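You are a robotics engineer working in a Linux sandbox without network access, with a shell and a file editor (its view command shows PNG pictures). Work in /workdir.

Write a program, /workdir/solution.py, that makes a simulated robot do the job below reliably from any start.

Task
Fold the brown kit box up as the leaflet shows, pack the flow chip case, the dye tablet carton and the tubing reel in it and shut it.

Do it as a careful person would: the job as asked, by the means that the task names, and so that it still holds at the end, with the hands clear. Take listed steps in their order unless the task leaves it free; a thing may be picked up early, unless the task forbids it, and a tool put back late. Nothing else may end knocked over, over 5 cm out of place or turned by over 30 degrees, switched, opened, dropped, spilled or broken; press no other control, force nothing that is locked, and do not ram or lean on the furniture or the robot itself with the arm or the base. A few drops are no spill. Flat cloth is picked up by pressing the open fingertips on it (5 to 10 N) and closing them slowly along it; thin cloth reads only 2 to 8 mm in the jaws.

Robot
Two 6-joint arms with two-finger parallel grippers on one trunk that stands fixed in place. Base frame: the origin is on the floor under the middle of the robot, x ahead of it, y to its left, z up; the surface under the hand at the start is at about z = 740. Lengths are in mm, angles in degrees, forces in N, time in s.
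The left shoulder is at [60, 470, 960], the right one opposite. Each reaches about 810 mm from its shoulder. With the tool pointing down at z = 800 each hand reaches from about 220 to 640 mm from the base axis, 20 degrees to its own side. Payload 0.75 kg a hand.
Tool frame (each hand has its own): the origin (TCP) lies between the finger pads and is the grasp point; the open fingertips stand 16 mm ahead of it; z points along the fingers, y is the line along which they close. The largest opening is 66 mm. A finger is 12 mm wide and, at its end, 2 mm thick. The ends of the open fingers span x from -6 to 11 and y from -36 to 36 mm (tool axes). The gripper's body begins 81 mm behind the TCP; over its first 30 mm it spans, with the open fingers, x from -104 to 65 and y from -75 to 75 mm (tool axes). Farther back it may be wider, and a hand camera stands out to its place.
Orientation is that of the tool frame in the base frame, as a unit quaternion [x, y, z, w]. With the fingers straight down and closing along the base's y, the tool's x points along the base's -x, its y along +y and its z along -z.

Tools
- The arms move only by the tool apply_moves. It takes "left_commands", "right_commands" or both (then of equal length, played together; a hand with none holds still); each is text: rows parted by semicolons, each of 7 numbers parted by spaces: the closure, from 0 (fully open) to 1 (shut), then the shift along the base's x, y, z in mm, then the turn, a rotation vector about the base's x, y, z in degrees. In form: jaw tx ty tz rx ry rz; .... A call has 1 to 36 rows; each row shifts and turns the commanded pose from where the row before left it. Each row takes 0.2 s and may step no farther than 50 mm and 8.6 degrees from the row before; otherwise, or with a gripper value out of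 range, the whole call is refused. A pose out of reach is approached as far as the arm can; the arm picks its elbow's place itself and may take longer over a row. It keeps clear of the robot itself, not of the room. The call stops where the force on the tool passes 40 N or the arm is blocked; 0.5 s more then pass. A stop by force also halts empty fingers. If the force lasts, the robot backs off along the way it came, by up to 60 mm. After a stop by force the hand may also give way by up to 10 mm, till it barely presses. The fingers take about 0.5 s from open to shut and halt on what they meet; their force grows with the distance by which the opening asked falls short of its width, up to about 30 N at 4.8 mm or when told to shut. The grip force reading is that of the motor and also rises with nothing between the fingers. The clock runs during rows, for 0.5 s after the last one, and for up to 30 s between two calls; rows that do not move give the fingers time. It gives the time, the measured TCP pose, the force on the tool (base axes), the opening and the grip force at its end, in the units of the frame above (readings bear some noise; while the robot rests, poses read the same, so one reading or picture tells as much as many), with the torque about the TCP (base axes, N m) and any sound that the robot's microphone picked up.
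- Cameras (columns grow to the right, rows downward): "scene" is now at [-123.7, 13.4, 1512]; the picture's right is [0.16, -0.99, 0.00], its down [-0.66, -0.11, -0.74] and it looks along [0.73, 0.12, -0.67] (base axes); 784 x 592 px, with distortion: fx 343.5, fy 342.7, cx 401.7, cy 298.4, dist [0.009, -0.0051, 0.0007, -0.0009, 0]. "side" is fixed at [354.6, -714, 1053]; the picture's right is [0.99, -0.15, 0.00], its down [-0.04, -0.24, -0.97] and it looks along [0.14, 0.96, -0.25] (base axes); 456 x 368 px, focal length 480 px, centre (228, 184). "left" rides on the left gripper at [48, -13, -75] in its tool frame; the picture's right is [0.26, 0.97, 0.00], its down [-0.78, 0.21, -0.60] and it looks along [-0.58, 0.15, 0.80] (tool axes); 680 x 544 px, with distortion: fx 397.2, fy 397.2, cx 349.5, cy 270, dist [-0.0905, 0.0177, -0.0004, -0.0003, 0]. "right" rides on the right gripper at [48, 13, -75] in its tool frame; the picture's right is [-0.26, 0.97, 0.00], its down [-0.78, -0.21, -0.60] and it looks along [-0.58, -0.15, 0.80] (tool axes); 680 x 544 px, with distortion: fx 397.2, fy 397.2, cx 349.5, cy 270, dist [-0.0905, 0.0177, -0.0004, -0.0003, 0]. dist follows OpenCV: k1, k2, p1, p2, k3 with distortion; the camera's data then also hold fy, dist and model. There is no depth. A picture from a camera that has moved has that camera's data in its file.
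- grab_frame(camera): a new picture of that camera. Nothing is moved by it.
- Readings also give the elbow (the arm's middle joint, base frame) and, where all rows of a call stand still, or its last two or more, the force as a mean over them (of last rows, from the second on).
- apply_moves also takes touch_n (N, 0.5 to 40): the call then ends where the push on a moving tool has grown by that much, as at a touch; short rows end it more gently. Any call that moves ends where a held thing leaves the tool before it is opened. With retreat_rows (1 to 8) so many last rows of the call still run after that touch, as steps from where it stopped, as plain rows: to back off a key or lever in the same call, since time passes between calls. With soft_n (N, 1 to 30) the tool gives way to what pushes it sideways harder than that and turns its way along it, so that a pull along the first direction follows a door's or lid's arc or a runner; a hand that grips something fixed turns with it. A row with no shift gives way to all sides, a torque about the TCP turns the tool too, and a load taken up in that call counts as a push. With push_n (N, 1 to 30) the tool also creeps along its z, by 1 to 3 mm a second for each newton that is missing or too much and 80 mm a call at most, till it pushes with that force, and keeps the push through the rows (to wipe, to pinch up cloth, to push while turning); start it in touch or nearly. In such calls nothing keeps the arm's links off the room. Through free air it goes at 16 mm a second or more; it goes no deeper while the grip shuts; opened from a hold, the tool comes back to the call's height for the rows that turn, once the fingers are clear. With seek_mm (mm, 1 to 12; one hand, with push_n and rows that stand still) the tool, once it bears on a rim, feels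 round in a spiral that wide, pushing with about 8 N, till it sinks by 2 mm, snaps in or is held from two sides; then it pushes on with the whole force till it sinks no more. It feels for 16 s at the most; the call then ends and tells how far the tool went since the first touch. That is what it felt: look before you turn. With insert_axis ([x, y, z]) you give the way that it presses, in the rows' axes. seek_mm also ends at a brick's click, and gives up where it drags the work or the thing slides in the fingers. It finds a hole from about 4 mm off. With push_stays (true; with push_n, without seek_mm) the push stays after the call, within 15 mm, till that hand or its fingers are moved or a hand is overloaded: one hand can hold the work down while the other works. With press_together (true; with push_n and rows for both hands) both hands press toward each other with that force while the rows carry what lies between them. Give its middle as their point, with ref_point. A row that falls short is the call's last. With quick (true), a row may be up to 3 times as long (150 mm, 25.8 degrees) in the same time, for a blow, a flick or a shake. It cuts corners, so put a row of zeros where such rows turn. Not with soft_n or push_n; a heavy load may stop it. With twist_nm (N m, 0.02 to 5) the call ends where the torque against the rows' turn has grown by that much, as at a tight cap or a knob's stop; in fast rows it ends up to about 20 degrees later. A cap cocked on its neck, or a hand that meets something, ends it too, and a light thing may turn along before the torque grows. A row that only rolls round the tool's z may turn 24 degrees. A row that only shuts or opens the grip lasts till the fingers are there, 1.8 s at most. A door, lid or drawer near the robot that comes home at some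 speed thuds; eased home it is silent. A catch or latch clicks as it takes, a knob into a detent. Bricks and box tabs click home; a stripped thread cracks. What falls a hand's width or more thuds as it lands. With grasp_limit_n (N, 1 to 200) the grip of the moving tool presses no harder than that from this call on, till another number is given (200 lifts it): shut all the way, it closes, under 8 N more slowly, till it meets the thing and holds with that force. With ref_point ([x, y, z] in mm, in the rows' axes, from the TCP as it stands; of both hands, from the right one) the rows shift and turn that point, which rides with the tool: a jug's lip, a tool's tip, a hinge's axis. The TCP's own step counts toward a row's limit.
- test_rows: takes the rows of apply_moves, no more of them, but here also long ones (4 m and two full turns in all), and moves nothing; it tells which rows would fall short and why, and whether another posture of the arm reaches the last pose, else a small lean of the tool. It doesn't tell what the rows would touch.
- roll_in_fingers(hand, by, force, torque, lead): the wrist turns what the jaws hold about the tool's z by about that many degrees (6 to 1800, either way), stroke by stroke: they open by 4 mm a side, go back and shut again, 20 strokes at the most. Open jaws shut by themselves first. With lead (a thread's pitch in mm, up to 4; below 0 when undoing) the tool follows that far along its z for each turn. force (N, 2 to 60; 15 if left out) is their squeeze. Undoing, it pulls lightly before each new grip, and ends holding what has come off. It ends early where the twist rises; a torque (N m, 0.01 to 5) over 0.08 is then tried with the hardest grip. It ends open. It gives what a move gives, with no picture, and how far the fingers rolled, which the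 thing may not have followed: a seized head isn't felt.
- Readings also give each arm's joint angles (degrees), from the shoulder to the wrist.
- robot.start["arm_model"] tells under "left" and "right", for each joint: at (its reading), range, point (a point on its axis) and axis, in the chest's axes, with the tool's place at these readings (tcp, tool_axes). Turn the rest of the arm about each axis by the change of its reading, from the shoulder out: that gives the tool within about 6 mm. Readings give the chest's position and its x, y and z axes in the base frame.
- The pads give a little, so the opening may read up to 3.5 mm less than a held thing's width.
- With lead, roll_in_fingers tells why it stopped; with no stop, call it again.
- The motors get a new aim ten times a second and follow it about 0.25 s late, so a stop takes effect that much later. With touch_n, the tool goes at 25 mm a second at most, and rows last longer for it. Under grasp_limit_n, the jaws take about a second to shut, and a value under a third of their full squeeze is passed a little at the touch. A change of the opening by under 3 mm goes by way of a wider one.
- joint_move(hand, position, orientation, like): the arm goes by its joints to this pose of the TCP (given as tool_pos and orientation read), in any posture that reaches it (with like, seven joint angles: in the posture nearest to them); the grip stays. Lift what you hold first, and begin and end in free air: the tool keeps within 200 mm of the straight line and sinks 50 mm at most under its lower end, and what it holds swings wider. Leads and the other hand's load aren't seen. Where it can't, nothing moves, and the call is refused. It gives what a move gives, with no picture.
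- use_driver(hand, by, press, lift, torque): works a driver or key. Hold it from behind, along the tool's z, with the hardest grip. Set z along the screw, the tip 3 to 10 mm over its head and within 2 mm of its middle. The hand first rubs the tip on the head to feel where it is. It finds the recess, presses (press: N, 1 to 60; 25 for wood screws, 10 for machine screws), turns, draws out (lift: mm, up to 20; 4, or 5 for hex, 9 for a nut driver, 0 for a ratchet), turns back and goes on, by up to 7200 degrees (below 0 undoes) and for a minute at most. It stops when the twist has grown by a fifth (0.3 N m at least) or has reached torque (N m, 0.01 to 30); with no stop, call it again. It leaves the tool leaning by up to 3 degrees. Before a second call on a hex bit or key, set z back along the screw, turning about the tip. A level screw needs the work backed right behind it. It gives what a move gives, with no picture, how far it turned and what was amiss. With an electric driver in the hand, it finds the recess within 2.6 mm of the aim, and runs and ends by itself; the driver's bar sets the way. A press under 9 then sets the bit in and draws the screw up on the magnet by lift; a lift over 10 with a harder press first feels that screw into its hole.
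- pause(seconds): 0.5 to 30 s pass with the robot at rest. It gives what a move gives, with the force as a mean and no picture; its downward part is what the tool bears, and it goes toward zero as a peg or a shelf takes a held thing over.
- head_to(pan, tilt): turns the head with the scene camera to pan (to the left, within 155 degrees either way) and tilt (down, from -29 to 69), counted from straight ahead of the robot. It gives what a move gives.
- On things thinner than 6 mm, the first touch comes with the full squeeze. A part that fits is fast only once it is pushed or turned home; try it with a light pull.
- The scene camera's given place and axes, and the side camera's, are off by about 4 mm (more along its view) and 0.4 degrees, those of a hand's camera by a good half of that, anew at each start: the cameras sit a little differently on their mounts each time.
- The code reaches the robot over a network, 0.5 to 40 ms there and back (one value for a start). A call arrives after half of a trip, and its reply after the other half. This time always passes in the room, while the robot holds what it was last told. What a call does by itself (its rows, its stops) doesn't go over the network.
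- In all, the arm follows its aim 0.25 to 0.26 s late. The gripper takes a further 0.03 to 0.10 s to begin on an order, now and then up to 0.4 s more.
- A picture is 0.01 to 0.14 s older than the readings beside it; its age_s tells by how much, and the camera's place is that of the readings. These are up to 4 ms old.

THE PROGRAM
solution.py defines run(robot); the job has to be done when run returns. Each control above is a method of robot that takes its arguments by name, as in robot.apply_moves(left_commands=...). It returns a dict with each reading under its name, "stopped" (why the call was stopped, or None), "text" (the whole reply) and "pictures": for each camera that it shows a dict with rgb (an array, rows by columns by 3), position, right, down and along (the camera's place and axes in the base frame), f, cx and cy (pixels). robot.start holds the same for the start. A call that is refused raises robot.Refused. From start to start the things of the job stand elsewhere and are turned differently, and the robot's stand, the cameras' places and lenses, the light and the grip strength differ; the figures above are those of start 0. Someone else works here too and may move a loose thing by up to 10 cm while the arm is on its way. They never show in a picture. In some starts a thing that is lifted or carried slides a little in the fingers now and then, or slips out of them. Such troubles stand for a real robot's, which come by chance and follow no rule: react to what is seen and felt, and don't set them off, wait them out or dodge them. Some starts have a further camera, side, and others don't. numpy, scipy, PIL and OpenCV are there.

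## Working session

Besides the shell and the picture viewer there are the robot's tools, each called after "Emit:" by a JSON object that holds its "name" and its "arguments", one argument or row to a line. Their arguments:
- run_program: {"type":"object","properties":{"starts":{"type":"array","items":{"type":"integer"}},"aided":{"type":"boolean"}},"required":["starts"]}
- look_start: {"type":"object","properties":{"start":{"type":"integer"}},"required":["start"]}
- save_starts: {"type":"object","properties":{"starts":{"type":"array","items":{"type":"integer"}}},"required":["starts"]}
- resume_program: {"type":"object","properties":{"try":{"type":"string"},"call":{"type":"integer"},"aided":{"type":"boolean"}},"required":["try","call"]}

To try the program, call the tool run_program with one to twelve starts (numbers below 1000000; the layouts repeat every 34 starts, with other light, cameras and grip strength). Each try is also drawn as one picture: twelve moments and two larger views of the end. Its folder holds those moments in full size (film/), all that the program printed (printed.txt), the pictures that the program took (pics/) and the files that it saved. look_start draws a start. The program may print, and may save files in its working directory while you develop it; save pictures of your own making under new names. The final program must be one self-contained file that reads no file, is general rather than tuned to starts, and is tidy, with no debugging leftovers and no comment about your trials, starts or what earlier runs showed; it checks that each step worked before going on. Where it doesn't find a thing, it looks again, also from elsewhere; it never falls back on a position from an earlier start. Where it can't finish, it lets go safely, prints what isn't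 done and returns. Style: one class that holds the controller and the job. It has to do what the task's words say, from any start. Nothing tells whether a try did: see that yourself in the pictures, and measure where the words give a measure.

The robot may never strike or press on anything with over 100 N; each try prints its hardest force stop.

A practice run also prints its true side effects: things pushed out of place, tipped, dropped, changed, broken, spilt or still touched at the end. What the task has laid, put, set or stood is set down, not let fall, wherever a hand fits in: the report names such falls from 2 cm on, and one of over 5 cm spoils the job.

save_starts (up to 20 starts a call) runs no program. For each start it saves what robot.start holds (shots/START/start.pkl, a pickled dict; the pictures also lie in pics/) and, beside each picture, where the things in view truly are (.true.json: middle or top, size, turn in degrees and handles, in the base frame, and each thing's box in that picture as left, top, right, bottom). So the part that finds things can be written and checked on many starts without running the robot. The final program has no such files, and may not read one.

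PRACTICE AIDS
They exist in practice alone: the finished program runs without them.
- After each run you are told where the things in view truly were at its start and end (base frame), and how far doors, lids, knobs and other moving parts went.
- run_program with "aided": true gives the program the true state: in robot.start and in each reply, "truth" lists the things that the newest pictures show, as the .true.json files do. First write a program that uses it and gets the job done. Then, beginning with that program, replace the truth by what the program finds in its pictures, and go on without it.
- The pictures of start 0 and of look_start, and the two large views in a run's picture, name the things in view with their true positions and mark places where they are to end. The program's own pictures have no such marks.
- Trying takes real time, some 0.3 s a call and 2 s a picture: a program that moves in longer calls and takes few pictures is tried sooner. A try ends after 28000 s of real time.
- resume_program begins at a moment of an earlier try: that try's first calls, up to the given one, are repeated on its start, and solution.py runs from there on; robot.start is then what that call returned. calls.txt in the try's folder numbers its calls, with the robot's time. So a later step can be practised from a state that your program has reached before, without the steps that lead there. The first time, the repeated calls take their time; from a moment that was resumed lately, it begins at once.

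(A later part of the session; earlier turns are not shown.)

```bash
cd /workdir && cat dev/job.py
```

```text
    # ------------------------------------------------------------------ ways to fold

    def hinge(self, name, folds=()):
        return hinge_frame(name, {**self.angles, **dict(folds)})

    def sweeping(self, name, length, angles, depths, preload=0.0, fork=False, **folds):
        """Makes the paths on which the face of one finger takes a panel by its edge and leads it round its crease."""
        def make(flip, along, tilt, lean, opening=OPENING):
            H, path, face = self.hinge(name), [], 90 - tilt
            for a, depth in np.broadcast(angles, depths):
                out, on = spoke(a), spoke(a + 90)
                point = length * out - CARD / 2 * on + along * EY - depth * spoke(max(a, face))
                force = -preload * out * np.clip((70 - a - tilt) / 20, 0, 1)
                if fork:
                    face, gap = max(face, a), spoke(max(face - a, 0))
                    opening = min((depth * gap[2] + CARD) / gap[0], OPENING)
                else:
                    force = force + min(a / 12, 1) * CREASE / (length - depth * (a > face)) * on
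                path.append(jaws(H, point, face, lean, flip, opening, -1, force, {**folds, name: a}))
            return [shifted(path[0], 10 * H[:3, 0])] + path
        return make

    def roles(self):
        """The hands on the side of the front wall and on that of the lid."""
        return HANDS if self.box[1, 1] < 0 else HANDS[::-1]

    def near_and_far(self, kind):
        """The two panels of this kind, with the one that is nearer to the robot first."""
        return [kind + mark for mark in ("+-" if self.box[0, 0] < 0 else "-+")]

    def wait(self, seconds):
        self.reply = self.call("pause", seconds=seconds)

    def let_go(self, hand, opening, back=35):
        way = drawn(self.aim[hand], 0, opening)
        self.move({hand: [way, self.backed(hand, way, 0, back)]}, 8)

    def ease_back(self, hand, path, name, angle):
        """Follow a panel back as far as it springs: let go at once, it would swing too far and lose its set."""
        self.move({hand: slack([way for way in path[:0:-1] if way.folds[name] >= angle])}, 7)
        self.angles[name] = SET * path[-1].folds[name]

    def scoop(self, hand, path):
        """Feel for the table beside an edge and slide a finger along it to the edge; gives the path set to that height."""
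        beside = path[0]
        self.travel(hand, raised(beside, 8), 3)
        self.move({hand: [raised(beside, self.box[2, 3] - 2.5 - lowest(beside))] * 2}, 3)
        rise = self.tip(hand)[2, 3] - 0.3 - beside.p[2]
        path = [way._replace(p=way.p + rise * EZ) for way in path]
        self.move({hand: slack(path[:2])}, 3)
        return path

    def pry(self, hand, values, name, length, angle, push):
        """Lift the edge of a flat panel a little, by friction, so that a gap stays under it. False if it slips off."""
        path = self.scoop(hand, placed(self.box, self.sweeping(name, length, steps(0, angle, 4), -0.7, push)(*values)))
        more = 0.0
        for way in path[1:]:
            inward = -(self.box @ self.hinge(name))[:3, :3] @ spoke(way.folds[name])
            self.move({hand: [way._replace(force=way.force + more * inward)]}, 3)
            if self.miss(hand) @ inward > 10:
                self.note('slipped', way.folds[name])
                self.move({hand: [raised(self.aim[hand], 10)]}, 8)
                return False
            more = np.clip(more + 0.7 * (push + inward @ self.reply[hand + "_force"]), 0, 4)
        self.wait(3)
        self.move({hand: path[:1:-1] + [raised(path[2], 0), raised(path[0], path[2].p[2] - path[0].p[2])]}, 3)
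        return True

    def lift(self, hand, values, name, length, pried, peak):
        """Raise a panel that lies flat: pry it up to the first angle, then take it from beneath to the second."""
        if self.angles[name] < 5:
            any(self.pry(hand, values, name, length, pried, push) for push in (10.5, 11.5, 12))
            self.angles[name] = 6.0
        self.say('pried', hand)
        angles = steps(min(self.angles[name], 6), peak, 5)
        height = length * spoke(angles[0])[2]
        depths = np.clip(np.maximum(height - 0.7, (angles - 45) / 2), 0, max(height, 13))
        path = self.scoop(hand, placed(self.box, self.sweeping(name, length, angles, depths, 700 / length)(*values)))
        self.move({hand: path[1:]}, 5)
        return path

    def cock_lid(self, peak):
        """Bend the lid up, so that a press on it tips the rest of the blank off the table."""
        work = (self.sweeping("lid", 187.1, steps(0, peak, 16), -0.7, flap=0),
                [(-48, 0, 48), (10, 20, 30), (-35, 0, 35), (36, 45, 66)])
        hold = self.pressing("back", (-65, 0, 65), (90, 100, 110), 24, 5 * EY)
        with self.holding(self.roles()[1:], work, hold) as (hand, _, values):
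            path = self.lift(hand, values, "lid", 187.1, 20, peak)
            self.wait(5)
            self.say('peak', hand)
            self.ease_back(hand, path, "lid", 0.4 * peak)
            self.move({hand: [shifted(self.aim[hand], 20 * self.box[:3, 1])]}, 8)

    def start_side(self, name):
        """Tip the blank by its lid, take the side between the fingers and close them: that bends it up."""
        self.fold("lid", 19, self.cock_lid, peak=70)
        work = (self.sweeping(name, 51.2, steps(0, 90, 7), 19, 2, True),
                [(-52, -25 * PANELS[name].outward[0], 52), (15, 35, 45), (-50, 0, 50)])
        hold = self.pressing("lid", (-35, 0, 35), (175, 195, 240), 26, opening=OPENING)
        with self.holding(self.roles()[:1], work, hold, tipped=True) as (hand, path, _):
            if lowest(path[0]) < self.box[2, 3] - 7:
                raise RuntimeError("the blank does not tip far enough")
            self.note('low', lowest(path[0]) - self.box[2, 3])
            self.travel(hand, raised(path[0], 8), 3)
            self.move({hand: path}, 3)
            self.say('forked', hand)
            self.ease_back(hand, path, name, 30)
            self.let_go(hand, 45)

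    def overfold(self, name, length, peak, hold, **folds):
        """Lead a raised panel far beyond upright and keep it there a while, so that it springs back to upright."""
        work = (self.sweeping(name, length, steps(self.angles[name] - 4, peak, 8), 14, 3, **folds),
                [(-25, 0, 25), (0, 12, 30), (-40, 0, 40), (34, 40, 50)])
        with self.holding(HANDS, work, hold, tipped=PANELS[name].parent == "lid") as (hand, path, _):
            self.travel(hand, raised(path[0], 20), 3)
            self.follow(hand, path, 6)
            self.wait(9)
            self.say('peak', hand, hand)
            self.ease_back(hand, path, name, peak / 2)
            self.let_go(hand, path[0].opening + 8)

    def fold_side(self, name, peak):
        inward = min(abs(self.box[1, 3]) / 7, 35)
        hold = self.pressing("base", (-55, 0, 55), np.add((-30, 0, 30), inward), 24, 3 * self.hinge(name)[:3, 0])
        self.overfold(name, 51.2, peak, hold, **{ear + name[-1]: 0 for ear in ("fear", "bear")})

    def fold_on_lid(self, name, peak):
        self.overfold(name, 43.6, peak, self.pressing("lid", (-40, 0, 40), (150, 195, 240), 20, 2 * self.hinge(name, {"back": 0, "lid": 0})[:3, 0]))

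    def fold_ear(self, name, peak):
        """Push an ear round with the shut fingers."""
        side = PANELS[name].parent
        locked = name.startswith("bear")
        H = self.hinge(name, {side: 89 if locked else 85})
        up, first = np.sign(H[2, 1]), self.angles[name] - 18

        def make(flip, radius, lean_x, lean_y, twist):
            R = leaning(flip, lean_x, lean_y, twist)
            corners = finger_corners(Way(np.zeros(3), H[:3, :3].T @ R, 0), (0, 16))
            path = []
            for a in steps(first, peak, 14):
                on = spoke(a + 90)
                point = radius * spoke(a) + up * 9 * EY - (CARD / 2 + (corners @ on).max()) * on
                path.append(Way(carry(H, point), R, 0.0, H[:3, :3] @ on * 1.2 * (a > first + 20), {name: max(a, first + 18)}))
            return path

        work = make, [(36, 42, 46), (-35, 0, 35), (-35, 0, 35), (-90, 0, 90)]
        hold = self.front_grip() if locked else self.pinching(side, 22, 85, (-50, 0, 50))
        with self.holding(HANDS, work, hold) as (hand, path, _):
            self.travel(hand, raised(path[0], 25), 3)
            self.follow(hand, path, 8)
            self.wait(6)
            self.say('peak', hand)
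            back = slack([way for way in path[::-1] if way.folds[name] > 0.45 * peak])
            self.move({hand: back + [raised(back[-1], 30)]}, 10)
            self.angles[name] = SET * peak

    def raise_front(self):
        """Lift the front wall by the inner wall's edge and lead it up against the ears."""
        work = (self.sweeping("front", 106.4, steps(0, 96, 24), (-0.7, 5, 5, 10, 13), inner=0),
                [(-18, 0, 18), (10, 20, 30), (-35, 0, 35), (36, 42, 50)])
        hold = self.pressing("base", (-45, 0, 45), (0, 30, 62), 24, -4 * EY)
        with self.holding(self.roles()[:1], work, hold) as (hand, _, values):
            path = self.lift(hand, values, "front", 106.4, 6, 96)
            self.say('up', hand)
            self.ease_back(hand, path, "front", 45)
            self.let_go(hand, path[0].opening + 8)

    def roll_over(self):
        """Lead the inner wall over the ears, squeeze it shut and rock it till its tabs click home.

        The finger lets off halfway and sets on again nearer to the crease: that frees the front wall, which jams the
        sides, and bends the wall's top rather than the inner wall. If the tabs do not click, the other hand presses
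        on top while the fingers let them pass over their slots."""
        G, clicks = self.hinge("top", {"front": 90}), self.clicks
        rolled = min(self.angles["top"] + self.angles["inner"], 105)
        keys = [(self.angles["front"] - 12, rolled, 36, 0), (88, rolled, 36, 0)] + ROLL[0 if rolled < 60 else -1:]
        stages = keys[:1] + [stage for a, b in zip(keys, keys[1:]) for stage in steps(a, b, 13)[1:]]

        def roll(flip, along, tilt, lean):
            path, along, lean = [], along * self.box[0, 0], lean * (self.box @ G)[0, 1]
            for a, b, radius, force in stages:
                folds = {"fear+": 90, "fear-": 90, "front": a, "top": min(0.7 * b, 60), "inner": max(0.3 * b, b - 60)}
                T = inverse(G) @ panel_frame("inner", folds)
                crease, point, edge = carry(T, [(along, PANELS["inner"].crease[1] - r, 0) for r in (0, radius, 49)])
                point[2] = min(point[2], edge[2]) - TIP_THICKNESS if b < 80 else point[2]
                face = -tilt * min((150 - b) / 45, 1) - (88 - a) / 2 * (b > 80)
                opening = max((point[2] - crease[2] + 11) / spoke(face)[0], 30)
                path.append(jaws(G, point, face, lean, flip, opening, 1, T[:3, 2] * force, folds))
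            return path + [jaws(G, [up - 5, point[1], 3.4] - 31 * spoke(face), face, lean, flip, 0.0, folds=FRONT_DONE)
                           for face, up in ((-13, 3), (0, 0), (16, -4))]

        free = (np.sort(-self.box[0, 0] * np.array([25, 35, 50])), (55, 58, 62)) if self.packed else ((-45, 0, 45), (10, 40, 62))
        work, hold = (roll, [(30, 38, 44), (14, 20, 30), (0, 15, 22)]), self.pressing("base", *free, 20)
        with self.holding(self.roles()[:1], work, hold) as (hand, (*path, outward, upright, inward), _):
            self.travel(hand, raised(path[0], 20), 3)
            self.follow(hand, path, 5, 1.0)
            self.move({hand: [drawn(between(path[-1], upright, t), 0, 0) for t in (0, 0.3, 0.6, 1, 1, 1, 1)]}, grasp_limit_n=12)
            self.say('squeezed', hand, hand)
            for _ in range(3):
                if self.clicks == clicks:
                    self.move({hand: [outward, outward, inward, inward]}, 4, grasp_limit_n=200)
                    self.say('rocked', hand, hand)
            self.trim[hand] = np.zeros(6)
            self.move({hand: [drawn(upright, 0, 10)]}, 4, grasp_limit_n=200)
        plan = self.choose([OTHER[hand]], *self.tab_press(), hand_points(self.aim[hand]))
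        if self.clicks == clicks and plan.cost < HARDEST:
            self.note('press', plan.cost, np.round(plan.values))
            press = placed(self.box, plan.path)
            self.travel(plan.hand, press[0])
            self.move({plan.hand: press}, 5)
            self.say('pressed', plan.hand, hand)
            self.move({hand: [drawn(upright, 0, 8), drawn(upright, 0, 16)]}, 1)
            self.move({plan.hand: slack(press[::-1])}, 5)
        self.let_go(hand, 60, 50)
        self.angles.update(FRONT_DONE if self.clicks > clicks else FRONT_SPRUNG)

    def raise_back(self, peak):
        """Lift the lid on the back of the shut fingers, get them under its crease and push the back wall upright."""
        H, back, lid, stages = self.hinge("back"), self.angles["back"], self.angles["lid"], []

        def stage(back, lid, length, depth, face, along, force):
            folds = self.lid_folds(back, lid)
            edge = carry(inverse(H) @ panel_frame("lid", folds), [0, PANELS["lid"].crease[1] + length, 0])
            point = edge - min(depth, edge[2] - 4) * spoke(max(along, face + 22)) - TIP_THICKNESS * spoke(face + 90)
            stages.append((point, face, force * spoke(along + 90), folds))

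        for slope in steps(back + lid, 74, 9) if back + lid < 60 else []:
            stage(back, slope - back, 143 if self.angles["flap"] > 30 else 187, np.interp(slope, (10, 45, 75), (17, 50, 84)),
                  np.interp(slope, (14, 40), (40, 34)), slope, 1)
        for a in steps(max(back - 6, 12), peak, 10):
            face = np.interp(a, (25, 60), (45, 34))
            stage(a, max(face + 46 - a, 36), 0, 13, face, a, CREASE / 45)

        def make(flip, along, lean):
            path = [jaws(H, point + along * EY, face, lean, flip, 0.0, 1, force, folds) for point, face, force, folds in stages]
            return [shifted(path[0], 55 * H[:3, 0])] + path

        hold = self.front_press() if self.packed else self.pressing("base", (-45, 0, 45), (-40, -20, 20), 22, 3 * EY)
        with self.holding(self.roles()[1:], (make, [(-25, 0, 25), (-20, 0, 20)]), hold) as (hand, path, _):
            self.travel(hand, path[0], 3)
            self.move({hand: path[:-2]}, 7)
            self.follow(hand, path[-2:] + path[-1:], 6)
            self.wait(8)
            self.say('peak', hand)
            self.ease_back(hand, path[-7:], "back", 0.42 * peak)
            self.let_go(hand, 0, 70)
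            self.angles["lid"] = 33.0

    def lid_folds(self, back, lid):
        return {"back": back, "lid": lid, **{name: self.angles[name] for name in ("flap", "wing+", "wing-")}}

    def spanning(self, poses):
        """Makes the paths on which one finger, set on the lid near its crease, leads the back wall and the lid through
        these angles. The other finger comes to lie behind the back wall."""
        H = self.hinge("back")

        def make(flip, along, lean):
            path = []
            for back, lid in poses:
                T = inverse(H) @ panel_frame("lid", self.lid_folds(back, lid))
                face = np.interp(back + lid, (129, 157), (34, 45))
                point = carry(T, [along, PANELS["lid"].crease[1] + 32, 0]) - TIP_THICKNESS * spoke(face + 90)
                path.append(jaws(H, point, face, lean, flip, 44, 1, T[:3, 2] * max(lid - 25, 0) / 10, self.lid_folds(back, lid)))
            return [drawn(path[0], 30, 44)] + path
        return make

    def shut(self):
        """One hand spans the lid's crease and lowers the lid, while the other steadies the box and then tucks the flap in."""
        self.fold("back", 57 - self.angles["lid"], self.raise_back, peak=84)
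        front, hand = self.roles()
        flap, poses = self.angles["flap"], [(89, 67), (89, 79), (89, 85)]
        rising = self.spanning([*steps((self.angles["back"], self.angles["lid"]), (90, 44), 10), (90, 57)])
        with self.holding([hand], (rising, [(-25, 0, 25), (-20, 0, 20)]), self.front_press()) as (_, path, values):
            _, ajar, entered, down = placed(self.box, self.spanning(poses)(*values))
            self.travel(hand, path[0], 2)
            self.move({hand: path[:-4]}, 6)
            self.follow(hand, path[-4:], 5, 0.4)
            self.say('rise', hand)
            self.wait(5)
        R, along = self.aim[front].R, carry(inverse(self.box), self.aim[front].p)[0]

        def tuck(back, lid, angle):
            T = self.box @ panel_frame("flap", {"back": back, "lid": lid, "flap": angle})
            corner = R[:, 0] * np.sign(R[2, 0]) * TIP_WIDTH / 2
            return Way(carry(T, [along, 297, 0]) - corner, R, 50.0, T[:3, 2] * max(angle - flap, 0) / 8)

        bend = [tuck(*poses[0], a) for a in steps(flap - 10, 102, 12)]
        self.move({front: [drawn(self.aim[front], 25, 50), drawn(bend[0], 40, 50)]})
        self.follow(hand, [ajar, ajar], 5)
        self.say('ajar', hand)
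        self.reach(front, bend[:1])
        self.move({front: bend}, 4)
        self.say('bent', front)
        self.move({front: [raised(tuck(*poses[1], 100), 4)._replace(force=bend[-1].force)], hand: [entered]}, 4)
        self.say('entered', front)
        self.move({front: [drawn(self.aim[front], 25, 50)], hand: [down]}, 4)
        self.say('down', front)
        press = Way(carry(self.box, [along, -45, 57]), R, 50.0)
        self.move({front: [raised(self.aim[front], 30), raised(press, 35), press, press._replace(force=-8 * EZ)]}, 8)
        self.say('pressed', front)
        self.let_go(hand, OPENING, 50)
        self.wait(15)
        self.move({front: [press, raised(press, 25)]}, 3)
        self.angles.update(back=90, lid=90, flap=88)

    def lead_panel(self, name, radius, ranges, *poses):
        """Take a panel of the lid between the fingers and lead it through these sets of the creases' angles."""
        names = sorted({name, *poses[0]})
        keys = [[self.angles[n] for n in names]] + [[pose.get(n, self.angles[n]) for n in names] for pose in poses]
        legs = [[dict(zip(names, folds)) for folds in steps(a, b, 10)] for a, b in zip(keys, keys[1:])]
        stages = [(self.hinge(name, folds), folds) for leg in legs for folds in leg]

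        def make(flip, along, lean):
            path = [jaws(H, radius * spoke(folds[name]) + along * EY, folds[name], lean, flip, 0.0, folds=folds) for H, folds in stages]
            return [drawn(path[0], 40, 50), *path, drawn(path[-1], 40, 50)]

        with self.holding(self.roles()[1:], (make, ranges), self.front_grip()) as (hand, (before, *path, _), _):
            self.travel(hand, before, 3)
            self.move({hand: [drawn(path[0], 0, 50), path[0], path[0]]}, 10)
            self.move({hand: path[:-len(legs[-1])]}, 8)
            self.wait(3)
            self.say('peak', hand)
            self.move({hand: path[-len(legs[-1]):]}, 8)
            self.let_go(hand, 50, 40)
            self.angles.update(poses[-1])
```

```bash
cd /workdir && cat dev/main.py
```

```text
    # ------------------------------------------------------------------ moving things

    def sliding(self, hold, source, goal):
        """A task: take this hold of what lies in the frame source, slide it into the frame goal and let go."""
        way_there, T = difference(source, goal)[[0, 1, 2, 5]], inverse(self.box) @ source
        frames = [T @ flat(*part * way_there) @ inverse(T) for part in steps(0, 1, 0.25)]

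        def make(*values):
            path = hold[0](*values)
            back = [way._replace(folds=None) for way in path[::-1]]
            return path + [placed(T, back)[0] for T in frames[1:-1]] + placed(frames[-1], back)
        return make, hold[1]

    def fingering(self, name, source):
        """A task: press both fingertips on top of a thing."""
        length, width, height = SIZES[name]

        def make(flip, lean, twist):
            way = Way(np.zeros(3), turn(EZ, twist + 90 * flip) @ turn(EY, lean) @ DOWN, length - 26)
            way = raised(way, height / 2 - lowest(way))
            return placed(inverse(self.box) @ source, [raised(way, 12), way, way._replace(force=-4 * EZ)])
        return make, [(-45, 0, 45), (-100, 0, 100) if length == width else (-15, 0, 15)]

    def slide(self, plan):
        self.note('slide', plan.hand, plan.cost, np.round(plan.values) if plan.hand else '')
        if plan.cost > HARDEST:
            raise RuntimeError("the hands cannot slide it")
        paths = {hand: placed(self.box, path) for hand, path in ((plan.hand, plan.path), (OTHER[plan.hand], plan.hold)) if path}
        for hand, path in paths.items():
            self.travel(hand, path[0], 3)
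        self.confirm_box()
        self.move(paths, 6)
        self.park(*paths)

    def shifting(self, goal):
        """The plan to slide the box by its front wall, or till that is locked with a hand pressed on either end."""
        if self.angles["front"] > 80:
            return self.choose(HANDS, *self.sliding(self.front_grip(), self.box, goal))
        ends = (-170, -150, -40) if self.angles["front"] < 8 else (-45, -35, -10), (85, 105, 115)
        return self.team(self.roles()[:1], *[self.sliding(self.pressing("base", (-60, 0, 60), vs, 5), self.box, goal) for vs in ends])

    def slide_box(self, goal):
        locked = self.angles["front"] > 80
        self.slide(self.shifting(goal))
        self.box = goal
        self.observe()
        if locked and self.angles["front"] < 80:
            raise RuntimeError("the front wall has come open")

    def carrying(self, name, source, goal):
        """A task: take a thing across its width and set it down at the goal, turned any way, or else in its place in the box."""
        length, width, height = SIZES[name]
        source, disc, boxed = inverse(self.box) @ source, length == width, goal is None
        near, v, yaw = SLOTS[name]
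        goal = flat(-near * np.sign(self.box[0, 0]), v, CARD + height / 2, yaw) if boxed else inverse(self.box) @ goal

        def make(flip, lean, twist, spin):
            grip = Way(np.zeros(3), turn(EZ, twist * disc + 90 + 90 * flip) @ turn(EY, lean) @ DOWN, min(width + 22, OPENING))
            grip = raised(grip, (1.5 if disc else 4) - height / 2 - lowest(grip))
            take, = placed(source, [grip])
            give, = placed(goal @ flat(0, 0, 0, 180 * round(spin / 180) if boxed and not disc else spin), [drawn(grip, 0, width + 8)])
            return [take, raised(take, 25), raised(give, 65 if boxed else 25), give]
        return make, [(-40, 0, 40), (-100, 0, 100), (-180, 0, 180)]

    def in_box(self, T):
        return self.angles["inner"] > 45 and np.abs(difference(self.box, T)[:2]).max() < 75

    def find_things(self, pictures):
        """Note where these pictures show the things. One that is seen outside the box does not count as packed."""
        for name in SIZES:
            _, self.things[name] = max((self.find_thing(cam, name) for cam in pictures), key=lambda seen: seen[0])
            if self.things[name] is None:
                del self.things[name]
            elif not self.in_box(self.things[name]):
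                self.packed.discard(name)

    def observe(self, *names):
        """Look at the box and the things with all cameras, turning the head if need be. True if one has been moved."""
        before = {"box": self.box, **{name: T for name, T in self.things.items() if name not in self.packed}}
        for pan, tilt in GAZES[::-1]:
            pictures = [self.look(camera) for camera in CAMERAS]
            if self.find_box(pictures, names):
                self.check_front(pictures)
                self.find_things(pictures)
                now = {**before, "box": self.box, **self.things}
                return any(np.linalg.norm((now[name] - T)[:3, 3]) > 30 for name, T in before.items())
            self.reply = self.call("head_to", pan=pan, tilt=tilt)
        raise RuntimeError("the box is not to be seen")

    def search(self, name):
        """Look for a thing from above the different parts of the table."""
        for y, hand in itertools.product((100, 300, 500), HANDS):
            if name not in self.things:
                R = turn(EY, -25) @ turn(EZ, 180 - 30 * SIDE[hand]) @ DOWN
                with contextlib.suppress(RuntimeError):
                    self.travel(hand, Way(np.array([400.0, SIDE[hand] * y, 1010]), R), 50)
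                    self.find_things([self.look(hand), self.look("scene")])
                self.park(hand)
        if name not in self.things:
            raise RuntimeError(f"the {name} is not to be seen")

    def move_thing(self, name, goal=None):
        """Pick a thing up after a close look at it and set it down at the goal. One that lies too far off is slid nearer."""
        source, length = self.things[name], SIZES[name][0]

        def planned(task):
            return self.choose(HANDS, *task, tries=600, but=[name])

        if planned(self.carrying(name, source, source)).cost > 1:
            if self.in_box(source):
                return self.packed.add(name)
            return self.slide(planned(self.sliding(self.fingering(name, source), source, self.free_spot(name, []))))
        plan = self.arrange(lambda: planned(self.carrying(name, source, goal)), slide=goal is None)
        hand = plan.hand
        self.things.pop(name, None)
        self.travel(hand, self.backed(hand, self.viewpoint(hand, source[:3, 3], self.box[:3, :3] @ plan.path[0].R, 150), 35, 0), 8)
        _, seen = self.find_thing(self.look(hand), name)
        if seen is None or np.linalg.norm((seen - source)[:3, 3]) > 40:
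            raise RuntimeError(f"the {name} is not where it was")
        seen = seen @ flat(0, 0, 0, 180 * round((heading(source) - heading(seen)) / 180))
        self.note('seen', difference(source, seen)[[0, 1, 5]], _)
        take, lifted, over, give = placed(self.box, self.carrying(name, seen, goal)[0](*plan.values))
        self.reach(hand, [lifted])
        self.move({hand: [take]}, 6)
        if self.miss(hand)[2] > 7:
            raise RuntimeError(f"the fingers have come down on the {name}")
        take, lifted, over, held = (drawn(way, 0, 0.0) for way in (take, lifted, over, give))
        self.move({hand: [take] * 6}, 45, grasp_limit_n=15)
        self.check_grip(hand, name)
        self.move({hand: [lifted]}, 8)
        self.check_grip(hand, name)
        self.travel(hand, over, 1.5, length)
        self.check_grip(hand, name)
        self.follow(hand, [raised(held, 22), raised(held, -1)], 7)
        self.move({hand: [give] * 3 + [drawn(give, over.p[2] - give.p[2], give.opening)]}, 8, grasp_limit_n=200)
        if goal is None:
            self.packed.add(name)

    def check_grip(self, hand, name):
        if self.reply[hand + "_opening"] < 10:
            raise RuntimeError(f"the {name} is not in the fingers")

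    def free_spot(self, name, zones):
        """The place within easy reach nearest to a thing that is clear of these zones, the blank, the leaflet and the other things."""
        source, spots = self.things[name], TOP_VIEW[55:115:3, 35:-35:3].reshape(-1, 3)
        apart = np.linalg.norm(spots[:, None, :2] - self.room_points([name])[::3, :2], axis=2).min(1)
        room = np.min([apart - 105, within(self.table, spots) - 70]
                      + [-within(zone, spots) - 45 for zone in zones + [footprint(self.box)]], 0)
        x, y, _ = spots[np.argmin(np.linalg.norm(spots - source[:3, 3], axis=1) - 20 * np.minimum(room, 0))]
        return flat(x, y, source[2, 3], heading(source))

    # ------------------------------------------------------------------ the job

    def withdraw(self):
        """Set down and let go of whatever is held, and draw both hands back along their fingers."""
        for hand in HANDS:
            way, gap = self.aim[hand], self.reply[hand + "_opening"]
            if np.linalg.norm(way.p - self.park_pose(hand).p) < 5:
                continue
            if way.opening == 0 and gap > 28:
                with contextlib.suppress(RuntimeError):
                    self.move({hand: [raised(way, TABLE_Z + 4 - lowest(way))]}, 5, touch_n=10)
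            way = drawn(self.aim[hand], 0, min(max(way.opening, gap + 12), OPENING))
            with contextlib.suppress(RuntimeError):
                self.move({hand: [way, way, self.backed(hand, way, 5, 45)]}, 8, grasp_limit_n=200)

    def attempt(self, action, *arguments):
        """Do something, let go if it goes wrong, and take the hands out of the way."""
        self.note('DO', action.__name__, *[a for a in arguments if np.isscalar(a)])
        try:
            action(*arguments)
        except RuntimeError as setback:
            print("Setback:", setback)
            self.note('SETBACK', setback)
            self.setbacks += 1
            if self.setbacks > MOST_SETBACKS:
                raise
            self.withdraw()
        self.angles["tipped"] = 0
        self.park(*HANDS)

    def fold(self, name, least, action, *arguments, peak=None):
        """Fold a panel, again and farther if need be, till it is seen to rest at this angle at least."""
        more = 0
        for _ in range(5):
            if name != "front" and self.angles["inner"] > 45:
                self.lock_front()
            if self.angles[name] >= least - more / 2:
                return
            self.attempt(action, *arguments, *[peak + more] if peak else [])
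            if self.observe(*CHAINS.get(name, [name])) and self.angles["back"] < 80:
                self.make_room()
            more += 4 * (self.angles[name] > least - 12)
        if self.angles[name] < least - more / 2:
            raise RuntimeError(f"the {name} panel does not stay folded")

    def lock_front(self):
        self.fold("front", 89, self.roll_over)

    def station(self):
        """Where the blank is best folded: lying across, between the hands, on the table and clear of the leaflet."""
        side = -np.sign(self.box[1, 1])

        def fault(at):
            box = flat(at[0], side * at[1], self.box[2, 3], 90 + 90 * side + at[2])
            gap = -within(footprint(box), self.leaflet[self.leaflet[:, 2] < TABLE_Z + 5]).max(initial=-999)
            edge = within(self.table, carry(box, [(0, -180, 0), (0, 315, 0)])).min()
            hindering = within(carry(box, WORK_ZONE), [T[:3, 3] for T in self.things.values()]) > -25
            return (np.sum(((np.array(at) - (392, 60, 0)) / (25, 20, 8)) ** 2) + 0.4 * hindering.sum()
                    + 10 * short(gap, 90) + 100 * short([gap, at[0] - 280, edge], (20, 40, 125))), box

        return min(map(fault, itertools.product(range(300, 460, 5), range(30, 91, 10), range(-16, 17, 4))), key=lambda f: f[0])[1]

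    def survey(self):
        """Find the blank, the table and the leaflet and calibrate the arms, turning the head if need be."""
        for hand in sorted(HANDS, key=lambda hand: -SIDE[hand] * self.aim[hand].p[1]):
            self.aim[hand] = self.park_pose(hand)
            self.posture[hand] = self.solve(hand, self.aim[hand])
            self.anchor(hand, self.posture[hand])
        for pan, tilt in GAZES[:1] + GAZES:
            self.reply = self.call("head_to", pan=pan, tilt=tilt)
            scene = self.look("scene")
            if self.find_blank(scene):
                self.find_room(scene)
                if self.calibrate(scene):
                    return self.observe()
        raise RuntimeError("the box is not to be seen")

    def make_room(self, goal=None):
        """Put the things out of the way and slide the blank to the goal, or else to its station."""
        goal, slides = self.station() if goal is None else goal, 0
        self.note('station', goal[:2, 3], heading(goal))
        for _ in range(10):
            zones = [carry(goal, WORK_ZONE), self.swept(goal)]
            hindering = [name for zone in zones for name in self.things_near(zone, 25)]
            if hindering:
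                self.attempt(self.move_thing, hindering[0], self.free_spot(hindering[0], zones))
            elif np.abs(difference(goal, self.box) / (7, 12, 9, 9, 9, 3)).max() > 1 + slides / 3:
                slides += 1
                self.attempt(self.slide_box, goal)
            else:
                return
            self.observe()

    def fold_tray(self):
        for name, peak in zip(self.near_and_far("side")[::-1], (150, 147)):
            self.fold(name, 18, self.start_side, name)
            self.fold(name, 79, self.fold_side, name, peak=peak)
        for name in ("fear+", "fear-"):
            self.fold(name, 78, self.fold_ear, name, peak=150)
        self.fold("front", 28, self.raise_front)
        self.lock_front()
        for name in ("bear+", "bear-"):
            self.fold(name, 88, self.fold_ear, name, peak=161)

    def fold_lid(self):
        if max(self.angles["wing+"], self.angles["wing-"]) < 25:
            self.fold("lid", 6, self.cock_lid, peak=50)
            self.fold("back", 30, self.raise_back, peak=91)
        for name in self.near_and_far("wing"):
            ranges = np.sort(PANELS[name].outward[0] * np.array([(26, 30, 33), (45, 75, 95)]))
            self.fold(name, 28, self.lead_panel, name, 24, ranges, *[{"back": 28, "lid": 24, name: a} for a in (90, 50)])
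        self.fold("flap", 36, self.lead_panel, "flap", 20, [(-20, 0, 20), (-40, 0, 40)],
                  {"back": 5, "lid": 0, "flap": 90}, {"back": 5, "lid": 5, "flap": 50})
        for name in ("wing+", "wing-"):
            self.fold(name, 87, self.fold_on_lid, name, peak=153)
        self.fold("flap", 60, self.fold_on_lid, "flap", peak=114)
        self.fold("back", 30, self.raise_back, peak=80)

    def pack(self):
        for _ in range(12):
            self.lock_front()
            left = [name for name in SLOTS if name not in self.packed]
            if not left:
                return
            name = max(left, key=lambda name: name in self.things and self.in_box(self.things[name]))
            self.search(name)
            self.attempt(self.move_thing, name)
            self.observe()
        raise RuntimeError("not all things are in the box")

    def do_job(self):
        stages = {"finding the box": self.survey, "making room": self.make_room, "folding the walls": self.fold_tray,
                  "folding the lid": self.fold_lid, "packing": self.pack, "shutting": lambda: self.fold("lid", 86, self.shut)}
        for done, stage in enumerate(stages.values()):
            try:
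                stage()
            except RuntimeError as reason:
                self.withdraw()
                with contextlib.suppress(RuntimeError):
                    self.park(*HANDS)
                return print(f"Not done: {', '.join(list(stages)[done:])} ({reason}).")
        print("The box is folded, packed and shut.")
```

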